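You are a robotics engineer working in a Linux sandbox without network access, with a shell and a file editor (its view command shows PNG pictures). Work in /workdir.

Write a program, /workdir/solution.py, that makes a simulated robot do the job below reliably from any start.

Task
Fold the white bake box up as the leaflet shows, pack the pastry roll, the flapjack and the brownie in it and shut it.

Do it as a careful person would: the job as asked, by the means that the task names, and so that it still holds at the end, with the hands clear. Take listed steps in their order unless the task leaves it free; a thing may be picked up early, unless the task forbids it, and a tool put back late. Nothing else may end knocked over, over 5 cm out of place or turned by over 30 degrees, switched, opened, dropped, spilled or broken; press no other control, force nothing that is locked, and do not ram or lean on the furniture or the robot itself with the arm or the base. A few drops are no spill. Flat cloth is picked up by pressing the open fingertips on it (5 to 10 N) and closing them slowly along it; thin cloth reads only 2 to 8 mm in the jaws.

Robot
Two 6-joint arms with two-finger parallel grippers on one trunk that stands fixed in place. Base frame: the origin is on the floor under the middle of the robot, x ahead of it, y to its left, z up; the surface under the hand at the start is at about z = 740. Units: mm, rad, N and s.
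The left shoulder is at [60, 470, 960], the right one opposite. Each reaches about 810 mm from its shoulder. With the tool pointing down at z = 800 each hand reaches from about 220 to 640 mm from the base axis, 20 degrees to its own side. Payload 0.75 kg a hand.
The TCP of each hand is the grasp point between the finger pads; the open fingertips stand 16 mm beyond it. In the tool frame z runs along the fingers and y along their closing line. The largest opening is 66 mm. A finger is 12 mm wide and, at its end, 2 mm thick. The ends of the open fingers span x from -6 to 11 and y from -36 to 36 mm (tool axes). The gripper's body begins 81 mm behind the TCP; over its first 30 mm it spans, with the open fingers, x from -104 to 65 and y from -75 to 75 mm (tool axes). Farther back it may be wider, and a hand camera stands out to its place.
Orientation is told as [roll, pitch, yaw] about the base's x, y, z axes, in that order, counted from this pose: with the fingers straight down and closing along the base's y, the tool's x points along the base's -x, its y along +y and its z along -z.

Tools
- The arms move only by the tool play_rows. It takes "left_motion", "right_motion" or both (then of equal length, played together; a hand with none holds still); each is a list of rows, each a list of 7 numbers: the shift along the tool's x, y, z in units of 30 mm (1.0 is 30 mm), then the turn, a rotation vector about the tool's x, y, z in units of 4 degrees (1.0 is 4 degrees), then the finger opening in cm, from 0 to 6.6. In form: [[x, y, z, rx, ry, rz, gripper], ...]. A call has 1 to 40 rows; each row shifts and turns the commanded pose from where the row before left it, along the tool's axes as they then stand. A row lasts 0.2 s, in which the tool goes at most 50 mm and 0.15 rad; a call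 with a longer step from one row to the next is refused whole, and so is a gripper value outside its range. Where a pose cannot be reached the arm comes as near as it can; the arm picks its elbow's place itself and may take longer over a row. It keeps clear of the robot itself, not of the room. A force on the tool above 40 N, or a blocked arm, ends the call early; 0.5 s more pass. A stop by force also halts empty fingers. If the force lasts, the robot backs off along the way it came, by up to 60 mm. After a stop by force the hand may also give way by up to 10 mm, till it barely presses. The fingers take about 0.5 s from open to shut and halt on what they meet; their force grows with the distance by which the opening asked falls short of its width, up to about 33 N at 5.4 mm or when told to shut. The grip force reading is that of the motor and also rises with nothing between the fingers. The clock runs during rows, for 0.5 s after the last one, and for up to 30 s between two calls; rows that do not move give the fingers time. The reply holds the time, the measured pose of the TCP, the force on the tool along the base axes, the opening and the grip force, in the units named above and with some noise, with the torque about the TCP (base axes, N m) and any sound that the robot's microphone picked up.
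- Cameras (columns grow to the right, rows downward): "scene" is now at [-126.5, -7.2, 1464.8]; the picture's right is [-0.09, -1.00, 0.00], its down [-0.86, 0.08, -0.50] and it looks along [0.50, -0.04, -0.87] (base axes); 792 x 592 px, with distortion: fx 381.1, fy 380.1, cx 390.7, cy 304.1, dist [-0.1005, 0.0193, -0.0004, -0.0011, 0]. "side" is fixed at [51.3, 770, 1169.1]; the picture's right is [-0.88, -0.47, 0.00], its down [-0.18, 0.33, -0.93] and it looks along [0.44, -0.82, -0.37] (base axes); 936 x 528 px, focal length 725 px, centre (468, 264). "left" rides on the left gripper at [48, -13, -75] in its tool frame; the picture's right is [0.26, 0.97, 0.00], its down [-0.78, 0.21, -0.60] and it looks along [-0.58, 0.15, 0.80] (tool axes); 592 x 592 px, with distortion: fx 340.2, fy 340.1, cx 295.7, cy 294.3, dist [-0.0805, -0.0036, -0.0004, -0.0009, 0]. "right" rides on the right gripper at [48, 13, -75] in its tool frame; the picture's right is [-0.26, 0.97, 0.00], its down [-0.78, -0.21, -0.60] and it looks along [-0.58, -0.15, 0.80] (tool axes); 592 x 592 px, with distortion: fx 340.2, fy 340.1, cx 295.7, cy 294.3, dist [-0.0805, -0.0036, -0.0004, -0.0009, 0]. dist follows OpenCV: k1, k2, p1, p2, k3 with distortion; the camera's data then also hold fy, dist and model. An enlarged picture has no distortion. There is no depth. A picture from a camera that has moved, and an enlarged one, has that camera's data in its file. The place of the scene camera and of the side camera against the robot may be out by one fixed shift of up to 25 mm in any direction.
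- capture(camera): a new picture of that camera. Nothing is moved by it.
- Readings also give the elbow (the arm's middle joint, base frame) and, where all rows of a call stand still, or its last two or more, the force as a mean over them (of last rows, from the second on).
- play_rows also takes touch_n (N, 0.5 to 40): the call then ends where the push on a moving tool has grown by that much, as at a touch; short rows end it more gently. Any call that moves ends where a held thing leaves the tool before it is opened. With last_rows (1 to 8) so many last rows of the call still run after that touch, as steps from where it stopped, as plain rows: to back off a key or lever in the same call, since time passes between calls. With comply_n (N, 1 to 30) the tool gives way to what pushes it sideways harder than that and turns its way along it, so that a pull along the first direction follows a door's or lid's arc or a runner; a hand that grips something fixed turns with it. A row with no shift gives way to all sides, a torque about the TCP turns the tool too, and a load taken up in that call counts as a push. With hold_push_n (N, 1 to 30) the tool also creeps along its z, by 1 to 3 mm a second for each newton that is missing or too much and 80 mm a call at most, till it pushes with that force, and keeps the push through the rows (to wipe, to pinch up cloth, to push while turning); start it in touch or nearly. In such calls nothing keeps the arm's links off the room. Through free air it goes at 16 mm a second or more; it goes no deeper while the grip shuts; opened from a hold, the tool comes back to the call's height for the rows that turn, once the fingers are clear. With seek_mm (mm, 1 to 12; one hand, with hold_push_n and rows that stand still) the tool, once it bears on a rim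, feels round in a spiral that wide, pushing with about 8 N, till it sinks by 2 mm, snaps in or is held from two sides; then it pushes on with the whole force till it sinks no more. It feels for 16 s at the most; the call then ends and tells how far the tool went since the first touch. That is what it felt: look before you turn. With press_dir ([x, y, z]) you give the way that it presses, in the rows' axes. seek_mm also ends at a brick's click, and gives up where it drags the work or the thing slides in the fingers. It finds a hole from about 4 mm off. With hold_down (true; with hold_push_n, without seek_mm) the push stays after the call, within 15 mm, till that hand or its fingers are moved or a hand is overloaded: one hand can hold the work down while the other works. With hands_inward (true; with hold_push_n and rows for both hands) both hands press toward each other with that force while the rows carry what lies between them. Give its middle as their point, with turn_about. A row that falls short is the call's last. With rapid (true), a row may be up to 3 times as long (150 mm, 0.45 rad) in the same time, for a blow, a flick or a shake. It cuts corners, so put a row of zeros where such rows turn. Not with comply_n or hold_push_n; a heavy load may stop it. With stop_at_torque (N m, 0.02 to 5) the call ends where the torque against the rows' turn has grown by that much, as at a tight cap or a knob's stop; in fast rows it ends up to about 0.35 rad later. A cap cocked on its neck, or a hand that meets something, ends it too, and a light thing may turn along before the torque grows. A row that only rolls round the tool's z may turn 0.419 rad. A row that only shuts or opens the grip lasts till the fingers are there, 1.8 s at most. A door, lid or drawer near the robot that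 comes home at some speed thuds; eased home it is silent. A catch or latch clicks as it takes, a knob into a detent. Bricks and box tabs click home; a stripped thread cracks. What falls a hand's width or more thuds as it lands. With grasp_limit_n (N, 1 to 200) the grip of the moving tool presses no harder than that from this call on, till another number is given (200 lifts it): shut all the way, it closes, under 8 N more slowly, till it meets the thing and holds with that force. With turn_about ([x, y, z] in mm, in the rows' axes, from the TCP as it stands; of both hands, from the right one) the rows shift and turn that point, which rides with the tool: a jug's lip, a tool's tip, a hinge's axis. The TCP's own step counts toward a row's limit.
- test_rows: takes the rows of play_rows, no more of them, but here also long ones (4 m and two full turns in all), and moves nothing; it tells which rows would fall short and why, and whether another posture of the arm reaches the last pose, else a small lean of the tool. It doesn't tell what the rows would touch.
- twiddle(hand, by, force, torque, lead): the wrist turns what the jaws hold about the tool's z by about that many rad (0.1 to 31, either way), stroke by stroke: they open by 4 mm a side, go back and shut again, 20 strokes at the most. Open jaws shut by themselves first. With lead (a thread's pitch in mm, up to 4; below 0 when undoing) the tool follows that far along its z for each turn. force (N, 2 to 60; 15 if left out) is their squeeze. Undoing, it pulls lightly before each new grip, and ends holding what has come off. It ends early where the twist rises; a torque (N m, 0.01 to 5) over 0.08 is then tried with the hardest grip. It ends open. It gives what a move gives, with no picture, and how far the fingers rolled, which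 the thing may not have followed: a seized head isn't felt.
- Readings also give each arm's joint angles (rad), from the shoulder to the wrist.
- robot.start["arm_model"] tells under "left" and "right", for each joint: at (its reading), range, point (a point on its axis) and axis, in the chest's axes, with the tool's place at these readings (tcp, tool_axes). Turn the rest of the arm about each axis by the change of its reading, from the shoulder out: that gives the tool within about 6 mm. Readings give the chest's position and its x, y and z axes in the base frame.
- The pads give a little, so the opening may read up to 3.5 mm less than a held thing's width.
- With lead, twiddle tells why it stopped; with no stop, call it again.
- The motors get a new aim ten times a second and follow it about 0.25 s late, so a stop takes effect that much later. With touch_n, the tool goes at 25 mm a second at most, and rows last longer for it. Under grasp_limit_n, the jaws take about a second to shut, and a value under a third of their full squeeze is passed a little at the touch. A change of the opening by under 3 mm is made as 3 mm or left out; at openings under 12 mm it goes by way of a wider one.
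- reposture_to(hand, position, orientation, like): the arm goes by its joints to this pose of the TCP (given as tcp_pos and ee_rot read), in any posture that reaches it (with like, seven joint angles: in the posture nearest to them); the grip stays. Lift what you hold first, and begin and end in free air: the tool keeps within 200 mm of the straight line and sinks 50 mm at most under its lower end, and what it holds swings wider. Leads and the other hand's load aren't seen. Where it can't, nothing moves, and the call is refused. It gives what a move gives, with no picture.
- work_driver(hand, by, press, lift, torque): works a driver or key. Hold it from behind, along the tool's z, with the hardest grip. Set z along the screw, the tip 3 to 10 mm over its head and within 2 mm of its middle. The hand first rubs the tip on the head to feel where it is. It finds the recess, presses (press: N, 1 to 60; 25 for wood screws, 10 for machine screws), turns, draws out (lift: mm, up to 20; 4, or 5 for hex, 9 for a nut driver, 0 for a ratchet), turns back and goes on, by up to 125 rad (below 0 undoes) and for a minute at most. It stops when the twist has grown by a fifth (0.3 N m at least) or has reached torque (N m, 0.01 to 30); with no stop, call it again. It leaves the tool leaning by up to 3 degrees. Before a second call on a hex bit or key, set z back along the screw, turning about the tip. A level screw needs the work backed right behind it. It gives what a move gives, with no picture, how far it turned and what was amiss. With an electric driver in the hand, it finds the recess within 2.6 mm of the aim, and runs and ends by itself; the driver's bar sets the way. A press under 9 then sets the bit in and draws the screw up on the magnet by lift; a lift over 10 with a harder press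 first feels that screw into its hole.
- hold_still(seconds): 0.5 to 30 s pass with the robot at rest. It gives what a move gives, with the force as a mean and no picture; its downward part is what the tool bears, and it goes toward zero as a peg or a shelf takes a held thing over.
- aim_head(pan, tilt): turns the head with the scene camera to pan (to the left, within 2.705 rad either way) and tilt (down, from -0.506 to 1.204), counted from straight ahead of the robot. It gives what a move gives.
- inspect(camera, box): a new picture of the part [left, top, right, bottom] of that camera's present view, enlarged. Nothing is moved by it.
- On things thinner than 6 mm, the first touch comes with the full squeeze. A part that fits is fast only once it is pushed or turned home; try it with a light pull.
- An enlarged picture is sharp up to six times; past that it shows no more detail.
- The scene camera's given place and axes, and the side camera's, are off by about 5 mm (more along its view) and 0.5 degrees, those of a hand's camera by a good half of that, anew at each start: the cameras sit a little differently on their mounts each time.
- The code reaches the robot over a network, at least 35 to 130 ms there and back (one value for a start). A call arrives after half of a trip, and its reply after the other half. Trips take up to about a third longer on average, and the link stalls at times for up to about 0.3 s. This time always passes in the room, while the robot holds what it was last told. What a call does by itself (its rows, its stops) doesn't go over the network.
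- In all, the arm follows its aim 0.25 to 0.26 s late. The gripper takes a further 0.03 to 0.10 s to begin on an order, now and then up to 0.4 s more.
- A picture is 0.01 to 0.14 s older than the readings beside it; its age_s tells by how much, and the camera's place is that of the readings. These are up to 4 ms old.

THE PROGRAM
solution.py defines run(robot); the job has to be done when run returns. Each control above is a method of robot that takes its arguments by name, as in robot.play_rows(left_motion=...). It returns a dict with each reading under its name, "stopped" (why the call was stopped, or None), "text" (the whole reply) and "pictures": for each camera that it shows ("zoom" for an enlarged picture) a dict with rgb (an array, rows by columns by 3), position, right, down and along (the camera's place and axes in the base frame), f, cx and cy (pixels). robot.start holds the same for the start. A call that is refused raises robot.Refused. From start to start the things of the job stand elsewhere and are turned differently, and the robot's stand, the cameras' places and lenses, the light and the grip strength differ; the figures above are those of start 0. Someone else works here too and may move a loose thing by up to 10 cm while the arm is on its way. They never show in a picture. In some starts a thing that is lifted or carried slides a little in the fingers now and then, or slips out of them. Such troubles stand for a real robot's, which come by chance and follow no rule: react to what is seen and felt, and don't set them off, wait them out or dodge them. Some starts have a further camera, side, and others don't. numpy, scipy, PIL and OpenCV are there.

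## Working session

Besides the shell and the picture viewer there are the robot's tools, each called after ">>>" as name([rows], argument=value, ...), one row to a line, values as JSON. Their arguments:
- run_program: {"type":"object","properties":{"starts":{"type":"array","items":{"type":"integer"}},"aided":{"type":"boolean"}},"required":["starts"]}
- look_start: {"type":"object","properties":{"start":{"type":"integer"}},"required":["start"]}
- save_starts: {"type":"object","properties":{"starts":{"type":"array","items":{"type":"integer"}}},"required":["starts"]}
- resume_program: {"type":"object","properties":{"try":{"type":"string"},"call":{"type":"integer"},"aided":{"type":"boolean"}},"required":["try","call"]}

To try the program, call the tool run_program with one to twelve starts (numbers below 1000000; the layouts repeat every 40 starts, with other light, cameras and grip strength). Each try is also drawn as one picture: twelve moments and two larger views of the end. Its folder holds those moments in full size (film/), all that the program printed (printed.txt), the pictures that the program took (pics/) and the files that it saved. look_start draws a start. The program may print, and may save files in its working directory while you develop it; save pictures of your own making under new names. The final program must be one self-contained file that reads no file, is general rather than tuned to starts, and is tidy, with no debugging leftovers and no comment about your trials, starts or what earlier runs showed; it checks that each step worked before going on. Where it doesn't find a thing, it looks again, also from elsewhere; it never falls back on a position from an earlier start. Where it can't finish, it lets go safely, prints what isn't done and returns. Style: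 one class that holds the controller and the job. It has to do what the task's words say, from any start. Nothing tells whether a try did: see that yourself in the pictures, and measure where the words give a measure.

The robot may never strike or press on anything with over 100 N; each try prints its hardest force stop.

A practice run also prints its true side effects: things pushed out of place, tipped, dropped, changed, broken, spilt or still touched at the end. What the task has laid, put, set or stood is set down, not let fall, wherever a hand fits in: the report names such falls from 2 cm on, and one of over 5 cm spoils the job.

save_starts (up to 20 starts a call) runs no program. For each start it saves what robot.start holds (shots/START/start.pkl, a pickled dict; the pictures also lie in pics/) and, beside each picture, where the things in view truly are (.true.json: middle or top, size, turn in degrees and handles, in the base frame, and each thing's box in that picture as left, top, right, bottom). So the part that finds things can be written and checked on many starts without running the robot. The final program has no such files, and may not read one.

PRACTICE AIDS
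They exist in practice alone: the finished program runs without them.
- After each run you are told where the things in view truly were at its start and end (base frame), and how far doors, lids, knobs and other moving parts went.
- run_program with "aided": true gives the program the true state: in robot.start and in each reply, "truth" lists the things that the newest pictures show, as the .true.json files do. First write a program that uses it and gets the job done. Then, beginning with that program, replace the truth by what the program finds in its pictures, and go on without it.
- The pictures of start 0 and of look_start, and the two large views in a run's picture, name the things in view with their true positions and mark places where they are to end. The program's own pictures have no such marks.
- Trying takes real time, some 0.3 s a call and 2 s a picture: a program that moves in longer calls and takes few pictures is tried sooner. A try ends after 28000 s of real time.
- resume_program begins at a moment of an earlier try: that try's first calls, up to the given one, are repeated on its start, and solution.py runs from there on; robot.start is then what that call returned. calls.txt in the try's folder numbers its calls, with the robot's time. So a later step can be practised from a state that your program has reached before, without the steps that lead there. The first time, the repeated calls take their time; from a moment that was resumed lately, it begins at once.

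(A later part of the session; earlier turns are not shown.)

```bash
cd /workdir && cat src/p3.py
```

```text
    # ------------------------------------------------------------ moving the box

    def insist(self, done, act, tries=4):
        """Acts until done() holds; after a try that went wrong the hands draw back and the box is looked at anew."""
        for _ in range(tries):
            if done():
                return
            try:
                act()
            except self.troubles as trouble:
                print(f'trying again, as {trouble}')
                self.withdraw()
                self.survey(*[name for name in HINGES if self.doubt[name] > 5])
        if not done():
            raise RuntimeError(f'{tries} tries did not do it')

    def misplaced(self, target):
        return np.hypot(*(self.box - target)[:2]) + 2.5 * abs(wrap(self.box[2] - target[2]))

    def draw_near(self):
        """Presses the fingertips on the flat blank and draws it, without turning it, to where it is easy to reach."""
        def target():
            return np.array([408 + max(0, -0.8 * wrap(self.box[2], 180)), FOR_WALLS[1], self.box[2]])

        def act():
            flip = self.best_flip(lambda f: [self.pose((0, -30, CARD), 90 + f)])
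            self.hover(lambda: self.pose((0, -30, CARD), 90 + flip, opening=66), height=60)
            self.land(RIGHT, self.pose((0, -30, CARD), 90 + flip, opening=66), 5)
            self.box = target()
            self.move(RIGHT, self.pose((0, -30, CARD), 90 + flip), speed=60)
            self.survey()

        self.insist(lambda: self.misplaced(target()) < 30, act)

    def place(self, target, tolerance=12):
        self.insist(lambda: self.misplaced(target) < tolerance, lambda: self.carry_box(target), 7)

    def carry_box(self, target):
        """Pinches a side wall that stands, the nearer if both do, and slides the box by it towards the target."""
        wall, sx = ('right side', -1) if self.angle['right side'] > 60 else ('left side', 1)
        turn = wrap(target[2] - self.box[2])
        end = np.array([*(target[:2] if abs(turn) < 80 else self.box[:2]), self.box[2] + np.clip(turn, -80, 80)])

        def pose(flip, box=None):
            box = self.box if box is None else box
            return placed(self.spot(wall, (sx * 121, 0, 0)), box), rz(box[2]) @ tilted(90 + flip), 22

        flip = self.best_flip(lambda f: [pose(f, box) for box in np.linspace(self.box, end, 4)])
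        self.hover(lambda: pose(flip), height=max(85, self.box_height() + 25))
        self.descend(RIGHT, pose(flip))
        self.squeeze(RIGHT, 0, 15)
        if self.opening(RIGHT) < 0.9 or self.lag(RIGHT)[2] > 8:
            raise RuntimeError('the wall is not between the fingers')
        self.move(RIGHT, *[pose(flip, box)[:2] for box in np.linspace(self.box, end, 4)[1:]], speed=80, spin=0.3)
        self.box = end
        self.squeeze(RIGHT, 22)
        self.survey()

    # ------------------------------------------------------------ creasing

    def hinge(self, name):
        """A point of a hinge that lies flat, the way to its panel's free edge, and the distance to that edge."""
        _, at, way, shape = PANELS[name]
        length = 54.8 if name == 'top' else max((np.array(shape) - at) @ way)
        return np.array([*at, CARD]), np.array([*way, 0.]), length

    def crease(self, name, least, rest, station=None):
        """Folds a panel up, with the box at a station, till it stays at no less than the least angle."""
        def over(flip):
            at, way, length = self.hinge(name)
            return self.stand(at - way * 8, bearing(way), 0, 66, flip)

        def act():
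            if station:
                self.place(station, 32 if rounds else 12)
            rounds.append(name)
            at, way, _ = self.hinge(name)
            flip = self.best_flip(lambda f: [self.stand(at - way * 15, bearing(way), roll, 50, f)
                                             for roll in (0, 20, 40)])
            if np.linalg.norm(self.aim(RIGHT) - over(flip)[0]) > 120:
                self.hover(lambda: over(flip), name, height=max(80, self.box_height() + 25))
            if self.angle[name] < (29 if len(rounds) < 5 else 22):
                self.pry(name, flip, len(misses))
            elif self.angle[name] < 66:
                self.bend(name, flip, rest / KEPT_SHARE)
            else:
                self.stroke(name, flip, rest / KEPT_SHARE)
            self.hover(lambda: over(flip), name)
            if self.angle[name] < 6:
                misses.append(name)

        rounds, misses = [], []
        self.insist(lambda: self.angle[name] >= least, act, 12)

    def pry(self, name, flip, misses):
        """One fingertip stands on the card by the hinge; the other pinches the free edge and rolls it up."""
        at, way, length = self.hinge(name)
        angle = self.angle[name]
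        width = min(66, length * cos(angle) + 19)
        gap = min(7.5, (width - length * cos(angle)) / 2)
        foot, inward = at + way * (length * cos(angle) + gap - width), -rz(self.box[2]) @ way
        level = (0.7, 1.5, -0.1, 2.3, -0.9)[misses % 5] - np.degrees(CARD / width)

        def pose(roll, width, opening=None):
            return self.stand(foot, bearing(way), roll, width, flip, opening)

        def load(roll):
            return 3 * inward - (10.5 + 2 * sin(roll)) * EZ

        def holds():
            return self.last['right_finger_force'] > 2

        self.land(RIGHT, pose(level, width), 8)
        limit = min(self.reach(lambda r: pose(r, 40), range(0, 54, 2)) - 2, 40 if name == 'top' else 20 + 6 * angle)
        self.move(RIGHT, pose(level, width - gap, width - gap - 7), (), (None, None, None, 3 * inward - 9 * EZ),
                  grasp_limit_n=8)
        if holds():
            now, roll = self.opening(RIGHT), 7
            self.expect(name, angle + 8, 15)
            self.move(RIGHT, (*pose(3, now, now - 7), load(0)), pose(roll, now, now - 7),
                      spin=0.1 if angle < 6 else 0.2)
            while holds() and roll < limit:
                now, roll = self.opening(RIGHT), min(roll + 15, limit)
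                self.move(RIGHT, (*pose(roll, now - 2, now - 9), load(roll)), spin=0.22)
            if holds():
                self.wait(4)
            now = self.opening(RIGHT)
            self.expect(name, max(angle, 0.55 * (angle + 1.2 * roll) - 2), 12)
            self.move(RIGHT, (*pose(roll / 2, now, now - 4), -7 * EZ))
        self.squeeze(RIGHT, width)
        self.move(RIGHT, (*pose(0, width), ZERO))

    def bend(self, name, flip, peak):
        """Grips a raised panel by its faces, close to the hinge, and bends it on."""
        at, way, length = self.hinge(name)

        def pose(roll, opening=None):
            return self.stand(at + 13 * (cos(roll) * EZ - sin(roll) * way), bearing(way), roll, 0, flip, opening)

        roll, width = np.clip(self.angle[name] - 60, -17, 0), min(60, length * cos(self.angle[name]) + 16)
        outer = at + way * (length * cos(self.angle[name]) + 9) + 2 * EZ
        self.descend(RIGHT, self.stand(outer - (way * cos(roll) + EZ * sin(roll)) * width, bearing(way), roll, width,
                                       flip))
        self.doubt[name] = 30
        self.move(RIGHT, pose(roll, 0), (), (), speed=25, grasp_limit_n=24)
        self.wait(1)
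        self.move(RIGHT, pose(0))
        if not 0.9 < self.opening(RIGHT) < 18:
            raise RuntimeError('the panel is not between the fingers')
        most = self.reach(pose, range(0, int(min(peak - 89, 55)), 2))
        self.move(RIGHT, *[pose(roll) for roll in np.linspace(0, most, 5)[1:]], spin=0.35)
        self.wait(25 if name in SIDES else 8)
        self.expect(name, KEPT_SHARE * (90 + most), 10)
        self.move(RIGHT, pose(most / 2), pose(0))
        self.squeeze(RIGHT, 20 + length * cos(self.angle[name]))

    def stroke(self, name, flip, peak):
        """One fingertip stands on the card inside the hinge; the other sweeps the raised panel over towards it."""
        at, way, length = self.hinge(name)

        def edge(angle):
            return -length * cos(angle) - 1.5 * sin(angle), length * sin(angle) - 1.5 * cos(angle) - 1.5

        def touching(angle, most):
            """Roll and opening at which the moving finger holds the panel at this angle."""
            x, z = edge(angle)
            far, slope = np.hypot(inside - x, z), bearing((inside - x, z))
            roll = most if angle > 120 else min(most, slope - np.degrees(np.arcsin(min(14 / far, 1))))
            if angle < roll + 85:
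                return roll, far * (cos(slope - roll) - 0.095 * sin(slope - roll))
            return roll, (inside * sin(angle) + 1.5 + 1.5 * cos(angle)) / sin(angle - roll)

        def pose(roll, width, opening=None):
            return self.stand(at - way * inside, bearing(way), roll, min(width, 66), flip, opening)

        start = self.angle[name]
        x, z = edge(start)
        inside = min(length - 4, np.sqrt(63.5 ** 2 - z * z) + x)
        roll, width = touching(start, min(38, start - 52))
        self.land(RIGHT, pose(roll, width + 6), 8)
        most, inward = self.reach(lambda r: pose(r, 25), range(int(roll), 40, 2)) - 1, -rz(self.box[2]) @ way
        slant = np.tan(np.radians(most + 5))
        peak = min(peak, max(a for a in range(90, 170) if edge(a)[0] < inside + edge(a)[1] * slant))
        self.expect(name, KEPT_SHARE * peak, 15)
        for angle in (*np.arange(start + 12, peak - 8, 20), peak):
            roll, width = touching(angle, min(most, angle - 52))
            self.move(RIGHT, (*pose(roll, width, width - 1), 2 * inward - 9 * EZ), spin=0.25, speed=20,
                      grasp_limit_n=200)
            if self.lag(RIGHT)[2] > 9:
                raise RuntimeError('the finger is caught on the edge')
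        self.wait(8)
        roll, width = touching(max(start, KEPT_SHARE * peak), most)
        tip, tool, grip = pose(roll, width + 7)
        self.move(RIGHT, (None, None, None, ZERO), (tip + 5 * EZ, tool, grip), speed=25)

    # ------------------------------------------------------------ the walls

    def fold_other_side(self):
        name = min(SIDES, key=self.angle.get)
        self.crease(name, 86, 88, FOR_WALLS + (25 * EX if name == 'right side' else ZERO))

    def pin(self, point, lean=33):
        """The left hand holds the card down with its shut fingertips."""
        pose = self.leaning(LEFT, point, lean)
        self.travel(LEFT, pose, 78)
        self.land(LEFT, pose, 9, grasp_limit_n=10)

    def fold_ear(self, name, sx, sy):
        """Grips an ear from above and swings it far in, while the left hand holds the blank."""
        wall = PANELS[name][0]

        def pose(angle, flip, upright=None, opening=None):
            point = self.spot(name, (sx * 125.5, sy * 106.7, 0), {name: angle, wall: upright or self.angle[wall]})
            return self.pose(point, sy * (sx * angle - 90) + flip, opening=opening)

        if not self.load[LEFT].any():
            self.place(FOR_WALLS)
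            self.pin((-sx * 64, 158, CARD))
        start, peak = self.angle[name], 148 - 5 * sy
        flip = self.best_flip(lambda f: [pose(a, f) for a in np.linspace(start, peak, 6)])
        self.hover(lambda: pose(start, flip, opening=24))
        self.descend(RIGHT, pose(start, flip))
        self.doubt[name] = 40
        self.squeeze(RIGHT, 0, 5)
        if self.opening(RIGHT) < 0.9 or self.lag(RIGHT)[2] > 8:
            raise RuntimeError('the ear is not between the fingers')
        self.move(RIGHT, *[pose(a, flip, 92) for a in np.linspace(start, peak, 11)[1:]])
        self.wait(8)
        self.move(RIGHT, *[pose(a, flip, 90) for a in np.linspace(peak, 0.6 * peak, 5)[1:]])
        self.squeeze(RIGHT, 16)
        self.expect(name, KEPT_SHARE * peak, 8)
        self.rise(RIGHT, 80)
        self.look(name, hand=RIGHT)

    def fold_ears(self, side, sx):
        for name, sy in ((f'{side} front ear', 1), (f'{side} back ear', -1)):
            self.insist(lambda: self.angle[name] > 60, lambda: self.fold_ear(name, sx, sy))
        self.park(LEFT)

    def raise_front(self):
        """The right hand holds the base while the left gets under the inner wall and lifts the front wall."""
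        if self.angle['front'] < 10:
            self.crease('top', 15, 20, FOR_WALLS)
        self.place(FOR_WALLS, 20)
        flip = self.best_flip(lambda f: [self.stand((0, 2, CARD), 90, 30, 0, f)])
        self.hover(lambda: self.stand((0, 2, CARD), 90, 30, 0, flip), height=max(80, self.box_height() + 20))
        self.land(RIGHT, self.stand((0, 2, CARD), 90, 30, 0, flip), 11)
        _, y, z = self.spot('inner', (0, 180, 0))
        path = [(y + 14, max(6, z - 20)), (y - 6, max(9, z - 20)), (158, 21), (139, 29), (121, 35), (104, 38),
                (88, 40), (76, 41)]
        first, *poses = [self.leaning(LEFT, (-20, *point), 36) for point in path if point[0] <= y + 14]
        self.travel(LEFT, first, 75)
        self.move(LEFT, first, grasp_limit_n=10)
        self.settle(LEFT)
        self.expect('front', 52, 15)
        self.expect('top', self.angle['top'] + 4, 4)
        self.move(LEFT, *poses, speed=40)
        self.wait(8)
        self.move(LEFT, poses[-2], self.leaning(LEFT, (-20, 140, 35), 36), speed=60)
        self.rise(LEFT, 130)
        self.survey('front')

    def fold_over(self):
        """The right hand holds the back down while the left folds the inner wall over the ears, into the box.

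        One fingertip keeps the front wall upright from outside while the other does the folding; that one sets the
        upper crease first, by pressing close to it. Then both squeeze the wall, so that its tabs come over their
        slots, and roll, which draws the inner wall down into them.
        """
        def anchor(flip):
            return self.pose((0, -100, CARD), 90 + flip, 25, -90, 56)

        def pose(inside, roll, width):
            tool = rz(self.box[2]) @ ry(min(0.5 * roll, roll) - 25) @ rx(-roll) @ DOWN
            return self.world(inside) + tool[:, 1] * width / 2, tool, width

        def folding(force, top, inner, along, roll):
            inside = self.spot('inner', (-25, 131.9 + along, -2.7), {'front': 90, 'top': top, 'inner': inner})
            return (*pose(inside, roll, (75.5 - inside[1]) / cos(roll)), -force * EZ)

        self.place(FOR_LOCKING, 10)
        flip = self.best_flip(lambda f: [anchor(f)])
        self.hover(lambda: anchor(flip), height=125)
        self.land(RIGHT, anchor(flip), 10)
        self.look()
        first = pose((-25, self.spot('inner', (0, 165, 0))[1] + 16, 74), 42, 56)
        self.travel(LEFT, first, 115)
        self.move(LEFT, first, grasp_limit_n=200)
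        self.settle(LEFT)
        self.doubt.update(dict.fromkeys(('front', 'top', 'inner'), 25))
        self.move(LEFT, pose((-25, 75, 78), 42, 56), folding(0, 62, 0, 37, 42), speed=40)
        self.move(LEFT, folding(5, 82, 0, 25, 30), speed=40)
        self.move(LEFT, folding(10, 104, 0, 16, 22), speed=30)
        self.wait(8)
        for step in ((9, 100, 12, 25, 12), (6, 98, 35, 33, 0), (3, 97, 55, 38, 0)):
            self.move(LEFT, folding(*step), speed=40)
        inside = (-25, 65.5, 16)
        self.move(LEFT, (*pose(inside, 0, 10)[:2], 0, -5 * EZ), (), (), speed=30)
        roll = min(roll for roll in range(-9, 1) if not roll or self.solve(LEFT, *pose(inside, roll - 1, 14)[:2]) is not None)
        self.move(LEFT, (*pose(inside, roll, 14)[:2], 0, -9 * EZ), (), spin=0.15)
        self.wait(3)
        self.move(LEFT, (*pose(inside, 0, 10)[:2], 12, -4 * EZ), (None, None, 45, ZERO), ())
        self.rise(LEFT, 120)
        self.doubt.update(dict.fromkeys(SIDES, 4))
        self.measure_front()

    def measure_front(self):
        self.choose([dict(front=90, top=82, inner=98)] + [
            dict(front=front, top=top, inner=inner) for front in (50, 58, 66, 74)
            for top, inner in ((25, 0), (40, 5), (55, 10), (60, 25), (60, 45), (60, 65))])
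        self.survey()

    def seat_front(self):
        """Presses on the wall's top, so that the tabs click into their slots."""
        flip = self.best_flip(lambda f: [self.pose((0, 69, 55), 90 + f)])
        self.hover(lambda: self.pose((0, 69, 55), 90 + flip, opening=0), height=100)
        self.land(RIGHT, self.pose((0, 69, 55), 90 + flip, opening=0), 4)
        for force in (8, 13, 16):
            self.push(RIGHT, force)
        if self.clicked:
            for name in HINGES:
                if self.angle[name] > 50:
                    self.expect(name, 90, 1.5)
        self.survey()

    def lock_front(self):
        if self.doubt['inner'] > 5:
            self.measure_front()
        if self.angle['front'] < 80:
            self.fold_over()
        if self.angle['front'] > 80:
            self.seat_front()

    def raise_back(self):
        """The left hand holds the base while the right takes the far wing and swings back wall and lid up."""
        def pose(back, flip, opening=None):
            point = self.spot('left wing', (108.8, -195, 0), {'back': back})
            return self.pose(point, 90 + flip, back - 40, 90, opening)

        self.place(FOR_PACKING)
        start = self.angle['back']
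        flip = self.best_flip(lambda f: [pose(back, f) for back in (start, 40, 74)])
        self.pin((-30, 5, CARD), 32)
        self.look()
        tip, tool, _ = pose(start, flip)
        self.travel(RIGHT, (tip - 80 * tool[:, 2], tool, 30), 90)
        self.move(RIGHT, (tip - 60 * tool[:, 2],), (tip,), speed=70)
        self.squeeze(RIGHT, 0, 10)
        if self.opening(RIGHT) < 0.9:
            raise RuntimeError('the wing is not between the fingers')
        self.expect('back', 34, 15)
        self.move(RIGHT, *[pose(back, flip) for back in np.linspace(start, 74, 11)], speed=60)
        self.wait(8)
        self.move(RIGHT, *[pose(back, flip) for back in np.linspace(74, 38, 5)], speed=60)
        self.squeeze(RIGHT, 26)
        tip, tool, _ = pose(38, flip)
        self.move(RIGHT, (tip - 90 * tool[:, 2],))
        self.survey('back')

    # ------------------------------------------------------------ packing

    def grasp(self, name):
        """The best pose for the left hand at a bake, and its lean: along the bake, askew only for reach."""
        x, y, yaw = self.bakes[name]
        options = []
        for turn, lean, tilt, skew in itertools.product(range(0, 360, 90 if name == 'brownie' else 180), (30, 38, 45),
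                                                        (0, -6, 6, -12, 12), (0, -10, 10, -20, 20)):
            tool = rz(yaw + turn + skew) @ rx(tilt) @ ry(-lean) @ DOWN
            centre = np.array([x, y, TABLE + 4 + BAKES[name][2] / 2])
            tip = centre + tool[:, 2] * (BAKES[name][2] / 2 - 9 - abs(tilt) / 5) / cos(lean)
            body, q = tip + HAND_CORNERS @ tool.T, self.solve(LEFT, tip, tool)
            if q is not None and np.linalg.norm(body[-1] - SHOULDER[LEFT]) < 594:
                over_deck = (body[:, 0] < 210) & (body[:, 2] < 875)
                cost = lean / 4 + abs(tilt) + 1.5 * abs(skew) + 100 * over_deck.any() + 20 * (abs(q[5]) > 2.6)
                cost += 6 * unit(tool[:2, 2]) @ unit((SHOULDER[LEFT] - tip)[:2]) + 15 * (body[:4, 1].min() < 0)
                options.append((cost, turn, lean, tilt, skew))
        if not options:
            raise RuntimeError(f'the {name} is out of reach')
        _, turn, lean, tilt, skew = min(options)

        def pose(place, tilt=0, lean=lean):
            tool = rz(place[2]) @ rx(tilt) @ ry(-lean) @ DOWN
            centre = np.array([*place[:2], TABLE + 4 + BAKES[name][2] / 2])
            return centre + tool[:, 2] * (BAKES[name][2] / 2 - 9 - abs(tilt) / 5) / cos(lean), tool

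        return pose, turn + skew, tilt

    def put(self, name):
        """Takes a bake, with a soft grip, and sets it down in its lane of the box."""
        self.park(RIGHT)
        pose, turn, tilt = self.grasp(name)
        in_box = np.abs(self.local(placed(ZERO, self.bakes[name]))[:2]).max() < 85
        tip, tool = pose(self.bakes[name] + (0, 0, turn), tilt)
        back = -unit(tool[:, 2] * (1, 1, 0))
        self.travel(LEFT, (tip + 25 * back, tool, min(66, BAKES[name][1] + (12 if in_box else 22))), 85)
        self.move(LEFT, (tip + 25 * back + (60 if in_box else 42) * EZ,))
        self.settle(LEFT)
        place, mark, _ = fit_bake(self.colour_view(LEFT), name, self.bakes[name], 3)
        if mark < 1.3 and not in_box:
            known = self.bakes[name]
            self.find_bakes(name)
            if np.abs(self.bakes[name] - known)[:2].max() > 5:
                return
            self.travel(LEFT, (tip, tool, min(66, BAKES[name][1] + 22)), 85)
        elif not in_box:
            tip, tool = pose((place + self.bakes[name]) / 2 + (0, 0, turn), tilt)
        self.move(LEFT, (tip + 30 * EZ, tool), (tip,), speed=40)
        self.squeeze(LEFT, 0, 5)
        width = self.opening(LEFT)
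        if width < 15:
            self.squeeze(LEFT, 60)
            return self.find_bakes(name)
        self.carrying = True
        self.move(LEFT, (tip + 40 * EZ,), speed=50)
        tip, tool = pose((*self.world((BAKES[name][5], -6, 0))[:2], self.box[2] - 90))
        self.rise(LEFT, 82)
        self.swing(LEFT, tip + 70 * EZ, tool)
        self.move(LEFT, (tip + 32 * EZ,), speed=50)
        self.settle(LEFT)
        if self.opening(LEFT) < 15:
            raise RuntimeError('it has slipped out of the fingers')
        self.move(LEFT, (tip,), speed=25)
        self.carrying = False
        self.squeeze(LEFT, self.opening(LEFT) + 9)
        self.move(LEFT, (tip + 75 * EZ,), speed=50)

    def spread(self):
        """Opens the fingers between the two long bakes, to make room for the brownie."""
        tip, tool, _ = self.pose((0, -10, 12), -90, 30, 90)
        self.travel(LEFT, (tip, tool, 0), 82)
        self.move(LEFT, (tip + 25 * EZ,), speed=60)
        self.settle(LEFT)
        self.move(LEFT, (tip,), speed=30)
        self.move(LEFT, *[(None, None, opening) for opening in range(4, 57, 4)], grasp_limit_n=6)
        self.move(LEFT, (None, None, 44), (tip + 70 * EZ,), speed=60)

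    def packed(self, name, neatly=True):
        """Whether a bake is seen to lie in the box, clear of the lid's wings and flap, and neatly in its lane."""
        self.find_bakes(name)
        x, y, _ = self.local(placed(ZERO, self.bakes[name]))
        lane, askew = BAKES[name][5], abs(wrap(self.bakes[name][2] - self.box[2] - 90, 180))
        inside = abs(x) < 72 and -36 < y < 24
        if not neatly or name == 'brownie':
            return inside and (not neatly or abs(x) < 20)
        return inside and x * np.sign(lane) > 30 and (askew < 10 or abs(x) > 48)

    def pack(self, name):
        def act():
            self.place(FOR_PACKING, 25)
            if name == 'brownie' and not self.packed(name, False):
                self.spread()
            self.put(name)
            self.survey()

        self.insist(lambda: self.packed(name), act, 6)

    # ------------------------------------------------------------ shutting

    def shut_lid(self):
        """The right hand sweeps the lid over and backs the rear wall while the left steers the flap in."""
        def sweep(back, lid, along, lean, width=0, off=2.5):
            finger = self.spot('lid', (0, -125 - along, -off), {'back': back, 'lid': max(lid, start['lid'])})
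            return self.stand(finger - width * np.array([0, cos(lean), sin(lean)]), 90, lean, width, flip)

        def backing(lid):
            roll = 90 - lid + np.degrees(np.arcsin((1.5 - 1.5 * cos(lid) + 14.5 * sin(lid)) / 62))
            return self.stand((0, -75.5, 38), 90, roll, 62, flip)

        def on_flap(lid, flap, off=4.5):
            along = min(29, (52.5 + 138.2 * cos(lid) - 63) / sin(lid + flap - 90))
            point = self.spot('flap', (0, -263.2 - along, -off), {'back': 90, 'lid': lid, 'flap': flap})
            return (self.world(point),)

        start, flip, ahead = dict(self.angle), 0, rz(self.box[2]) @ EY
        flip = self.best_flip(lambda f: [self.stand((0, y, z), 90, lean, 0, f)
                                         for y, z, lean in ((-220, 90, 68), (-78, 162, 58), (-50, 50, 15))])
        stop, tool, _ = self.pose((0, 77, 40), -90, 48, 90)
        self.travel(LEFT, (stop + 25 * ahead, tool, 40), 90)
        self.move(LEFT, (stop + 12 * ahead,), (stop,), speed=50, grasp_limit_n=200)
        self.settle(LEFT)
        lean = min(70, 150 - start['back'] - start['lid'])
        tip, tool, _ = sweep(start['back'], 0, 122, lean, 0, 22)
        self.swing(RIGHT, tip - 60 * ahead + 40 * EZ, tool, 0)
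        self.move(RIGHT, (tip,), grasp_limit_n=200)
        self.settle(RIGHT)
        for name in ('back', 'lid', 'flap'):
            self.doubt[name] = 25
        self.move(RIGHT, *[sweep(*step) for step in (
            (start['back'], 0, 122, lean), (70, 0, 114, min(lean, 62)), (90, 0, 110, min(lean, 58)),
            (90, 12, 106, 56), (90, 25, 102, 54))], speed=50)
        for step in ((90, 36, 96, 50), (90, 48, 90, 45), (90, 48, 50, 36), (90, 48, 50, 36, 62)):
            self.move(RIGHT, sweep(*step), speed=40)
            if self.lag(RIGHT)[2] > 9:
                raise RuntimeError('a wing is caught on the wall')
        for lid in (max(50, start['lid']), 58):
            self.move(RIGHT, backing(lid), speed=30)
            self.settle(RIGHT)
        flap = start['flap']
        self.move(LEFT, (stop + 25 * ahead,), (on_flap(58, flap, 18)[0] + 15 * ahead,), on_flap(58, flap, 12))
        self.settle(LEFT)
        self.move(LEFT, *[on_flap(58, angle) for angle in np.linspace(flap, 110, 4)], speed=30)
        for lid, flap, pressed in ((63, 110, 64), (68, 110, 70), (72, 110, 76), (76, 110, 81), (80, 100, 86)):
            self.move(LEFT, on_flap(lid, flap), speed=30)
            self.move(RIGHT, backing(pressed), speed=30)
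        tip = self.aim(LEFT)
        self.move(LEFT, (tip + 25 * ahead + 10 * EZ,), (tip + 60 * ahead + 50 * EZ,), speed=50)
        self.move(RIGHT, (self.aim(RIGHT) - 6 * ahead + 10 * EZ,), speed=20)
        self.move(RIGHT, (self.aim(RIGHT) - 60 * ahead + 60 * EZ,), speed=50)
        self.choose([dict(back=88, lid=lid, flap=88) for lid in (86, 80, 74)]
                    + [dict(back=back, lid=lid, flap=62) for back in range(40, 81, 8) for lid in range(20, 71, 8)])
        self.survey('lid')

    def press_lid(self):
        """Presses the tucked lid down level with the rim."""
        flip = self.best_flip(lambda f: [self.pose((0, 50, 54), 90 + f)])
        self.hover(lambda: self.pose((0, 50, 54), 90 + flip, opening=50), height=self.box_height() + 40)
        tip, tool, grip = self.pose((0, 50, 54), 90 + flip, opening=50)
        self.descend(RIGHT, (tip + 25 * EZ, tool, grip))
        self.settle(RIGHT)
        self.move(RIGHT, (tip, None, None, -1 * EZ), speed=20)
        self.wait(10)
        self.expect('lid', 92, 8)
        self.survey('lid')

    def shut(self):
        def raised():
            return 180 - self.angle['back'] - self.angle['lid']

        def act():
            if raised() > 17:
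                self.place(FOR_PACKING, 25)
                self.shut_lid()
            else:
                self.press_lid()

        self.insist(lambda: raised() < 2.5, act, 6)

    # ------------------------------------------------------------ the job

    def steps(self):
        return [
            ('find the flat box', self.find_blank),
            ('measure the right arm', lambda: self.calibrate(RIGHT)),
            ('draw the box near', self.draw_near),
            ('fold up the nearer side', lambda: self.crease(SIDES[int(cos(self.box[2]) < 0)], 86, 88)),
            ('turn the box square', lambda: self.place(FOR_WALLS)),
            ('measure both arms', lambda: self.calibrate(RIGHT, LEFT)),
            ('fold up the other side', self.fold_other_side),
            ('fold in the right ears', lambda: self.fold_ears('right', -1)),
            ('fold in the left ears', lambda: self.fold_ears('left', 1)),
            ('raise the front wall', lambda: self.insist(lambda: self.angle['front'] > 38, self.raise_front)),
            ('lock the front wall', lambda: self.insist(lambda: self.clicked, self.lock_front)),
            ('fold the right wing', lambda: self.crease('right wing', 88, 94, FOR_NEAR_WING)),
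            ('fold the left wing', lambda: self.crease('left wing', 88, 94, FOR_FAR_WING)),
            ('fold the flap', lambda: self.crease('flap', 50, 58, FOR_FLAP)),
            ('raise the back wall', lambda: self.insist(lambda: self.angle['back'] > 24, self.raise_back)),
            *[(f'pack the {name}', lambda name=name: self.pack(name)) for name in BAKES],
            ('shut the lid', self.shut),
        ]

    def work(self):
        steps = self.steps()
        try:
            while steps:
                steps[0][1]()
                print(f'done: {steps.pop(0)[0]}')
        except self.troubles as trouble:
            print(f'stopped, as {trouble}; not done: {", ".join(name for name, _ in steps)}')
            try:
                self.withdraw()
            except self.troubles as trouble:
                print(f'the hands could not be drawn back: {trouble}')


def run(robot):
    BakeBoxJob(robot).work()
```

```bash
cd /workdir && cat src/p2.py
```

```text
class BakeBoxJob:
    """The controller of both arms and the job. A step that fails raises RuntimeError."""

    def __init__(self, robot):
        self.robot, self.last = robot, robot.start
        self.troubles = (RuntimeError, robot.Refused)
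        self.offset = {h: np.zeros(6) for h in HANDS}
        self.cam_error = {camera: np.zeros(6) for camera in (*HANDS, 'scene')}
        self.tints, self.scene = {}, None
        self.slide = {h: np.zeros(6) for h in HANDS}
        self.bias = {h: np.zeros((2, 6)) for h in HANDS}
        self.load = {h: ZERO for h in HANDS}
        self.grip = {h: 66. for h in HANDS}
        self.sent = {h: self.read_joints(h) for h in HANDS}
        self.goal = dict(self.sent)
        self.box = np.array(FOR_WALLS, float)
        self.angle = dict.fromkeys(HINGES, 0.)
        self.doubt = dict.fromkeys(HINGES, 0.)
        self.bakes = {}
        self.carrying = self.clicked = False

    # ------------------------------------------------------------ arms

    def call(self, name, **args):
        reply = getattr(self.robot, name)(**args)
        self.last = {**self.last, **reply}
        self.clicked |= bool(re.search('heard.*click', reply.get('text', '')))
        return reply

    def wait(self, seconds):
        self.call('hold_still', seconds=seconds)

    def opening(self, hand):
        return self.last[hand + '_opening']

    def read_joints(self, hand):
        coarse = np.delete(np.array(self.last[hand + '_joint angles'], float), 2)
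        tool = Rotation.from_euler('xyz', self.last[hand + '_ee_rot']).as_matrix() @ DOWN
        fine = ik(hand, np.array(self.last[hand + '_tcp_pos'], float), tool, coarse)
        return coarse if fine is None or np.abs(fine - coarse).max() > 0.006 else (fine + coarse) / 2

    def tip_pose(self, hand, q):
        """The true middle of the fingertips and the tool's axes at these joint readings."""
        p, tool = fk(hand, q + self.offset[hand])
        return p + tool @ TIP, tool

    def aim(self, hand):
        return self.tip_pose(hand, self.goal[hand])[0]

    def lag(self, hand):
        """How far the fingertips are from where they should be."""
        return self.tip_pose(hand, self.read_joints(hand))[0] - self.aim(hand)

    def solve(self, hand, tip, tool, near=None):
        """The joint readings for a pose, with the tool leant off the wrist's singular line; None out of reach."""
        for _ in range(25):
            q = ik(hand, tip - tool @ TIP, tool, None if near is None else near + self.offset[hand])
            if q is None:
                return None
            q = q - self.offset[hand]
            if abs(q[4]) > 0.15:
                break
            tool = rotmat(np.copysign(0.01, q[4]) * chain(hand, q + self.offset[hand])[3][4]) @ tool
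        return q if (q > Q_MIN + 0.01).all() and (q < Q_MAX - 0.01).all() else None

    def drive(self, hand, q, load):
        """The joint command under which the soft arm comes to q, against its friction and pushing with the load."""
        g, slide = gravity(hand, q), self.slide[hand]
        sag = np.array([0, 3.0, 4.0, 15, 0, 0]) * g
        friction = np.array([3.5, 17 + 0.7 * abs(g[1]), 10, 3.5, 4.5, 4.5])
        learnt = (self.bias[hand][0] * (1 - slide) + self.bias[hand][1] * (1 + slide)) / 2
        p, tool, points, axes = chain(hand, q)
        push = np.cross(axes, p + tool @ TIP - points) @ load / 1000 / STIFFNESS
        return np.clip(q + (slide * friction - sag) / 1000 + learnt + push, Q_MIN, Q_MAX)

    def rows(self, hand, q, grip, load):
        """The rows that take the commanded pose on to these joint angles, opening and push."""
        self.slide[hand] = np.clip(self.slide[hand] + (q - self.goal[hand]) / 0.002, -1, 1)
        command = self.drive(hand, q, load)
        (p0, t0), (p1, t1) = fk(hand, self.sent[hand]), fk(hand, command)
        twist = rotvec(t0.T @ t1)
        count = int(max(np.linalg.norm(p1 - p0) / 48, np.linalg.norm(twist) / 0.145)) + 1
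        self.goal[hand], self.sent[hand], self.grip[hand], self.load[hand] = q, command, grip, load
        return [[*map(float, (t0 @ rotmat(twist * k / count)).T @ (p1 - p0) / count / 30),
                 *map(float, np.degrees(twist) / count / 4), float(np.clip(grip / 10, 0, 6.6))] for k in range(count)]

    def play(self, hand, steps, **options):
        """Plays steps (joint angles, opening, push), going on where a call ends early for a harmless reason."""
        shortfalls = 0
        while steps:
            rows, owners = [], []
            for index, step in enumerate(steps):
                rows += self.rows(hand, *step)
                owners += [index] * (len(rows) - len(owners))
                if len(rows) > 34:
                    break
            reply, done = self.call('play_rows', **{hand + '_motion': rows}, **options), owners[-1] + 1
            stopped, short = reply['stopped'], re.search(r'out of reach.*?row (\d+)', reply['text'])
            if stopped or short:
                self.resync(hand)
            if short:
                done, shortfalls = owners[min(int(short.group(1)), len(owners)) - 1] + 1, shortfalls + 1
                if shortfalls > 5:
                    raise RuntimeError(f'the {hand} arm cannot follow')
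            if stopped:
                other = HANDS[hand == LEFT]
                kept = self.goal[other], self.grip[other], self.load[other]
                self.resync(other)
                if self.carrying or 'left the tool' not in stopped:
                    raise RuntimeError(stopped)
                self.call('play_rows', **{other + '_motion': self.rows(other, *kept)})
                row = re.search(r'row (\d+)', stopped)
                done = owners[min(int(row.group(1)), len(owners)) - 1] + 1 if row else done
                self.call('play_rows', **{hand + '_motion': self.rows(hand, *steps[done - 1])})
            steps = steps[done:]

    def resync(self, hand):
        """Makes the commanded pose the measured one, so that it is known again."""
        q = self.read_joints(hand)
        p, tool = fk(hand, q)
        try:
            self.call('reposture_to', hand=hand, position=p.tolist(),
                      orientation=Rotation.from_matrix(tool @ DOWN).as_euler('xyz').tolist())
        except self.robot.Refused:
            pass
        self.sent[hand], self.goal[hand] = q, self.read_joints(hand)
        self.slide[hand], self.load[hand] = np.zeros(6), ZERO

    def move(self, hand, *points, speed=100, spin=0.45, **options):
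        """Goes straight through points (tip, tool, opening, push); what is None or left out stays as it is."""
        q, steps = self.goal[hand], []
        old = (*self.tip_pose(hand, q), self.grip[hand], self.load[hand])
        for point in points:
            new = [last if x is None else x for x, last in zip((*point, None, None, None, None), old)]
            twist = rotvec(new[1] @ old[1].T)
            count = int(np.ceil(max(np.linalg.norm(new[0] - old[0]) / speed, np.linalg.norm(twist) / spin,
                                    np.linalg.norm(new[3] - old[3]) / 15, 0.1) / 0.2))
            for u in np.arange(1, count + 1) / count:
                tip, _, grip, load = (a + u * (b - a) for a, b in zip(old, new))
                q = self.solve(hand, tip, rotmat(u * twist) @ old[1], q)
                if q is None:
                    raise RuntimeError(f'the {hand} hand cannot reach {np.round(new[0])}')
                steps.append((q, grip, load))
            old = new
        self.play(hand, steps, **options)

    def swing(self, hand, tip, tool, grip=None):
        """Goes by the joints through free air, with no part of the hand sinking under the lower end of the way."""
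        start, end = self.goal[hand], self.solve(hand, tip, tool)
        if end is None:
            raise RuntimeError(f'the {hand} hand cannot reach {np.round(tip)}')

        def lowest(q):
            p, axes = self.tip_pose(hand, q)
            return p[2] + (HAND_CORNERS @ axes[2]).min()

        change, floor, steps = np.abs(end - start), min(lowest(start), lowest(end)), []
        count = int(max(change @ [700, 650, 500, 200, 220, 0] / 26, change.sum() / 0.1, 1)) + 1
        for q in np.linspace(start, end, count + 1)[1:]:
            q = q - EY[[0, 1, 0, 0, 0, 0]] * max(floor - lowest(q), 0) / 400
            steps.append((q, self.grip[hand] if grip is None else grip, ZERO))
        self.play(hand, steps)

    def settle(self, hand):
        """In free air: takes out what friction and sag have left between the aim and the readings."""
        for _ in range(3):
            error, slide = self.goal[hand] - self.read_joints(hand), self.slide[hand]
            wrong = np.flatnonzero(np.abs(error) * [550, 500, 350, 200, 220, 60] > 1.2)
            if not len(wrong):
                return
            for j in wrong:
                if abs(slide[j]) > 0.9:
                    way = int(slide[j] > 0)
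                    self.bias[hand][way, j] = np.clip(self.bias[hand][way, j] + 0.5 * error[j], -0.012, 0.012)
                slide[j] = np.sign(error[j])
            self.move(hand, (), ())

    def push(self, hand, force):
        self.move(hand, (None, None, None, -force * EZ))

    def squeeze(self, hand, opening, force=200):
        self.move(hand, (None, None, opening), (), grasp_limit_n=force)

    def rise(self, hand, height):
        """Stops pushing and takes the fingertips up to this height over the table, drawing in where it must."""
        tip, tool = self.tip_pose(hand, self.goal[hand])
        if tip[2] < TABLE + height - 1 or self.load[hand].any():
            tip[2] = max(tip[2], TABLE + height)
            while np.linalg.norm(tip - 216 * tool[:, 2] - SHOULDER[hand]) > 602:
                tip = tip + 3 * unit(SHOULDER[hand] - tip)
            self.move(hand, (None, None, None, ZERO), (tip,), speed=120)

    def travel(self, hand, pose, height):
        """Goes, no lower than this height, to stand over a pose (tip, tool, opening)."""
        self.rise(hand, height)
        self.swing(hand, np.r_[pose[0][:2], max(TABLE + height, pose[0][2] + 15)], *pose[1:3])

    def descend(self, hand, pose):
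        """Goes level to stand over a pose, then straight down to it."""
        self.move(hand, (np.r_[pose[0][:2], self.aim(hand)[2]], *pose[1:]), pose, speed=70)

    def land(self, hand, pose, force, **options):
        """Comes down on a surface from above and presses on it."""
        tip, tool, grip = pose
        self.descend(hand, (tip + 8 * EZ, tool, grip))
        self.settle(hand)
        self.move(hand, (tip,), (None, None, None, -force * EZ), speed=20, **options)

    def park(self, hand):
        if np.linalg.norm(self.aim(hand) - REST[hand]) > 40:
            self.rise(hand, min(self.box_height() + 25, 230 if hand == RIGHT else 110))
            self.swing(hand, REST[hand], DOWN, 66)
            self.resync(hand)

    def withdraw(self):
        """Lets go of whatever is held, a bake only once it is low, and takes both hands out of the way."""
        carrying, self.carrying = self.carrying, False
        for hand in HANDS:
            self.resync(hand)
            if hand == LEFT and carrying and self.opening(hand) > 15:
                low = np.r_[self.aim(hand)[:2], min(self.aim(hand)[2], TABLE + 14)]
                try:
                    self.move(hand, (low,), speed=25, touch_n=8)
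                except self.troubles:
                    pass
            self.squeeze(hand, min(66, self.opening(hand) + (10 if hand == LEFT else 28)))
            self.park(hand)

    def best_flip(self, poses):
        """Which way round (0 or 180) the right hand goes through poses(flip) with the least roll of its wrist."""
        def roll(flip):
            q, most = None, 0
            for tip, tool, *_ in poses(flip):
                q = self.solve(RIGHT, tip, tool, q)
                if q is None:
                    break
                most = max(most, abs(q[5]))
            return most + 10 * (q is None)
        return min((0, 180), key=roll)

    def reach(self, pose, rolls):
        """The last of these rolls up to which the right hand follows pose(roll) smoothly."""
        q, best = self.goal[RIGHT], rolls[0]
        for roll in rolls:
            new = self.solve(RIGHT, *pose(roll)[:2], q)
            if new is None or new[1] > 1.05 or (roll > rolls[0] and np.abs(new - q).max() > 0.25):
                break
            best, q = roll, new
        return best

    # ------------------------------------------------------------ the box's frame

    def state(self, angles=()):
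        return np.r_[self.box, list({**self.angle, **dict(angles)}.values())]

    def world(self, point):
        return placed(point, self.box)

    def local(self, point):
        return (point - self.world(ZERO)) @ rz(self.box[2])

    def spot(self, panel, point, angles=()):
        """Where a point of the flat blank (z from the card's middle, inward) lies in the box's frame."""
        spins, shifts = frames(self.state(angles))
        return self.local(spins[INDEX[panel]] @ point + shifts[INDEX[panel]])

    def box_height(self):
        return np.vstack(panel_corners(self.state()))[:, 2].max() - TABLE

    def pose(self, point, spin, lean=0, way=0, opening=None):
        return self.world(point), rz(self.box[2]) @ tilted(spin, lean, way), opening

    def leaning(self, hand, point, lean, opening=0):
        """A pose at a point of the box with the wrist leant towards the shoulder, for reach."""
        tip = self.world(point)
        way = bearing(SHOULDER[hand] - tip)
        return tip, tilted(way + 180, lean, way), opening

    def stand(self, foot, way, roll, width, flip, opening=None):
        """A pose with one fingertip at the foot and the other that far off towards 'way', raised by the roll."""
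        across = rz(way) @ [cos(roll), 0, sin(roll)]
        return self.pose(foot + across * width / 2, way - 90 + flip, roll, way + 180,
                         width if opening is None else opening)

    def expect(self, name, angle, doubt):
        self.angle[name], self.doubt[name] = angle, doubt

    # ------------------------------------------------------------ seeing

    def view(self, camera, around=None, size=None):
        """A picture and its camera's true pose; of the scene camera also enlarged, around a point."""
        if around is None:
            pic = dict(self.call('capture', camera=camera)['pictures'][camera])
            self.scene = pic if camera == 'scene' else self.scene
        else:
            eye, axes = self.cam_pose(self.scene)
            middle, shape = project(self.scene, around, eye, axes), np.array(self.scene['rgb'].shape[1::-1])
            half = size * self.scene['f'] / np.linalg.norm(around - eye) * shape / shape[0]
            corner = np.clip(middle - half, 0, shape - 2 * half)
            box = np.r_[corner, corner + 2 * half].astype(int).tolist()
            pic = dict(self.call('inspect', camera=camera, box=box)['pictures']['zoom'])
        pic['camera'] = camera
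        if camera in HANDS:
            (eye, axes), (at, turned) = told_pose(pic), mount(camera)
            tool, read = rotmat(rotvec(axes @ turned.T)), self.read_joints(camera)
            q = ik(camera, eye - tool @ at, tool, read)
            pic['q'] = q if q is not None and np.abs(q - read).max() < 0.02 else read
            pic['opening'] = self.opening(camera)
        return prepare(pic), self.cam_pose(pic)

    def cam_pose(self, pic):
        camera = pic['camera']
        error = self.cam_error[camera]
        if camera == 'scene':
            eye, axes = told_pose(pic)
            return eye + error[:3], rotmat(error[3:]) @ axes
        (p, tool), (at, turned) = fk(camera, pic['q'] + self.offset[camera]), mount(camera, error)
        return p + tool @ at, tool @ turned

    def box_view(self):
        corners = np.vstack(panel_corners(self.state()))
        middle = (corners.min(0) + corners.max(0)) / 2
        return self.view('scene', middle, np.linalg.norm(corners - middle, axis=1).max() + 35)

    def fit(self, views, state, slack):
        """The state that suits the views, the views with their cameras eased to it, and the share of edges seen."""
        state, views = fit_box(views, state, np.r_[slack, slack, slack / 2.3, list(self.doubt.values())])
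        marks = edge_marks(views[0], state)
        return state, views, (marks > 0.5).sum() / max(len(marks), 70)

    def locate(self, view, yaws):
        """Searches the whole table for the box."""
        fits = [self.fit([view], np.r_[place, self.state()[3:]], 8)
                for place in search_box(view, self.state(), yaws)[:3]]
        return max(fits, key=lambda fit: fit[2], default=(self.state(), [view], 0))

    def look(self, *hinges, hand=None):
        """Measures the box, searching widely for the angles of these hinges. False if it isn't made out."""
        views = [self.box_view()]
        state, _, share = self.fit(views, self.state(), 10)
        if share < 0.7:
            other, _, other_share = self.locate(views[0], self.box[2] + np.arange(-40, 41, 4))
            state, share = (other, other_share) if other_share > share else (state, share)
        if share < 0.5:
            return False
        if hand:
            views.append(self.view(hand))
        state, views, _ = self.fit(views, state, 3)
        for name in hinges:
            k, group = 2 + INDEX[name], {name}
            for other in HINGES:
                group |= {other} if PANELS[other][0] in group else set()

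            def merit(angle):
                tried = np.r_[state[:k], angle, state[k + 1:]]
                seen = sum((edge_marks(view, tried, group) - 0.4).sum() for view in views)
                return seen - 0.5 * ((angle - self.angle[name]) / max(self.doubt[name], 8)) ** 2

            state[k] = max(np.arange(0, 111, 2.), key=merit)
        self.doubt.update(dict.fromkeys(hinges, 3.))
        state = self.fit(views, state, 2)[0] if hinges else state
        self.box, self.angle = np.r_[state[:2], wrap(state[2])], dict(zip(HINGES, state[3:]))
        return True

    def survey(self, *hinges):
        """Measures the box with both hands out of the way, searching the whole scene if need be."""
        for hand in HANDS:
            self.park(hand)
        for _ in range(3):
            if self.look(*hinges):
                return
            self.box = self.locate(self.view('scene'), np.arange(0, 360, 5))[0][:3]
        raise RuntimeError('the box is not to be made out')

    def choose(self, guesses):
        """Takes on the guess at some hinges' angles that best suits a picture of the box."""
        for hand in HANDS:
            self.park(hand)
        view = self.box_view()
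        self.doubt.update(dict.fromkeys(guesses[0], 3.))
        fits = [self.fit([view], self.state(guess), 8) for guess in guesses]
        state = max(fits, key=lambda fit: (edge_marks(fit[1][0], fit[0]) - 0.5).sum())[0]
        self.angle.update({name: state[2 + INDEX[name]] for name in guesses[0]})

    def hover(self, pose, *hinges, height=80):
        """Brings the right hand over pose() and measures the box from there."""
        for _ in range(3):
            before = pose()[0]
            self.travel(RIGHT, pose(), height)
            if not self.look(*hinges, hand=RIGHT):
                self.park(RIGHT)
                if not self.look(*hinges):
                    raise RuntimeError('the box is not to be made out')
            if np.linalg.norm(pose()[0] - before) < 30:
                return
        raise RuntimeError('the box keeps moving')

    def colour_view(self, camera, *zoom):
        """A view with each pixel's tint against the card's, and with where no black arm or finger hides it."""
        pic, cam = self.view(camera, *zoom)
        card, wood = self.tints[camera]
        rgb = cv2.GaussianBlur(pic['smooth'], (0, 0), 1)
        pic['tints'] = ((tints(rgb) - card) * WOOD.sum() / (wood - card).sum()).astype(np.float32)
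        black = (rgb[..., 0] < 0.28 * np.percentile(rgb[..., 0], 95)) & (pic['tints'][..., 0] < 0.2)
        pic['unhidden'] = 1 - (black & (pic['clear'] < 0.5)).astype(np.float32)
        return pic, cam

    def find_bakes(self, wanted):
        self.park(LEFT)
        for zoom in ((np.array([450, 90, TABLE]), 400), (np.array([430, -100, TABLE]), 450), ()):
            self.bakes = search_bakes(self.colour_view('scene', *zoom))
            if wanted in self.bakes:
                return
        raise RuntimeError(f'the {wanted} is not to be seen')

    def find_blank(self):
        for hand in HANDS:
            self.resync(hand)
            self.park(hand)
        for pan, tilt in ((-0.1, 0.9), (-0.4, 0.9), (0.25, 0.9), (-0.1, 0.7)):
            self.call('aim_head', pan=pan, tilt=tilt)
            self.box = self.locate(self.view('scene'), np.arange(0, 360, 5))[0][:3]
            view = self.box_view()
            self.box = self.fit([view], self.state(), 8)[0][:3]
            match = match_outline(*view, self.state())
            if match:
                self.box[2] = wrap(self.box[2])
                return self.adjust([match], {})
        raise RuntimeError('the flat box is not to be seen')

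    def calibrate(self, *hands):
        """Finds the arms' joint offsets and the cameras' true mounts from views of the flat blank."""
        for _ in range(3):
            start, matches, fingers = self.box.copy(), [match_outline(*self.box_view(), self.state())], {}
            for hand in hands:
                middle, pics = self.world((0, -60, 0)), []
                for x, y, z, *turn in VIEWS[hand]:
                    tip, tool = middle + (x, y, z), tilted(*turn)
                    if self.solve(hand, tip, tool) is not None:
                        self.swing(hand, tip, tool, 66)
                        self.settle(hand)
                        view = self.view(hand)
                        pics.append(view[0])
                        matches.append(match_outline(*view, self.state()))
                fingers[hand] = match_fingers(hand, pics) if pics else None
                self.park(hand)
            self.survey()
            matches = [m for m in matches if m]
            cameras = [m['pic']['camera'] for m in matches]
            unmoved = self.misplaced(start) < 6
            if unmoved and 'scene' in cameras and all(cameras.count(hand) >= 3 for hand in hands):
                self.adjust(matches, fingers)
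                for camera in set(cameras):
                    self.tints[camera] = np.median([m['tints'] for m in matches if m['pic']['camera'] == camera], 0)
                return
        raise RuntimeError('the cameras do not make out the flat box')

    def adjust(self, matches, fingers):
        """Takes on the joint offsets, camera mounts and place of the blank that explain all matches together."""
        spread = np.r_[[0.015, 0.015, 0.015, 0.05, 0.03, 0.05] * 2, ([3.] * 3 + [0.004] * 3) * 2,
                       [15.] * 3, [0.01] * 3, 100, 100, 60]
        prior = np.r_[np.zeros(30), self.box]
        start = np.concatenate([*self.offset.values(), *self.cam_error.values(), self.box])

        def misfit(match, places, cam):
            return ((project(match['pic'], places, *cam) - match['found']) * match['normal']).sum(1)

        def residuals(y):
            *parts, self.box = np.split(y * spread + prior, range(6, 31, 6))
            self.offset, self.cam_error = dict(zip(HANDS, parts)), dict(zip(self.cam_error, parts[2:]))
            return np.concatenate([misfit(m, self.world(m['points']), self.cam_pose(m['pic'])) / 2 for m in matches]
                                  + [misfit(m, m['points'], mount(hand, self.cam_error[hand]))
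                                     for hand, m in fingers.items()] + [y])

        residuals(least_squares(residuals, (start - prior) / spread, loss='soft_l1', f_scale=1.5, max_nfev=30).x)
```

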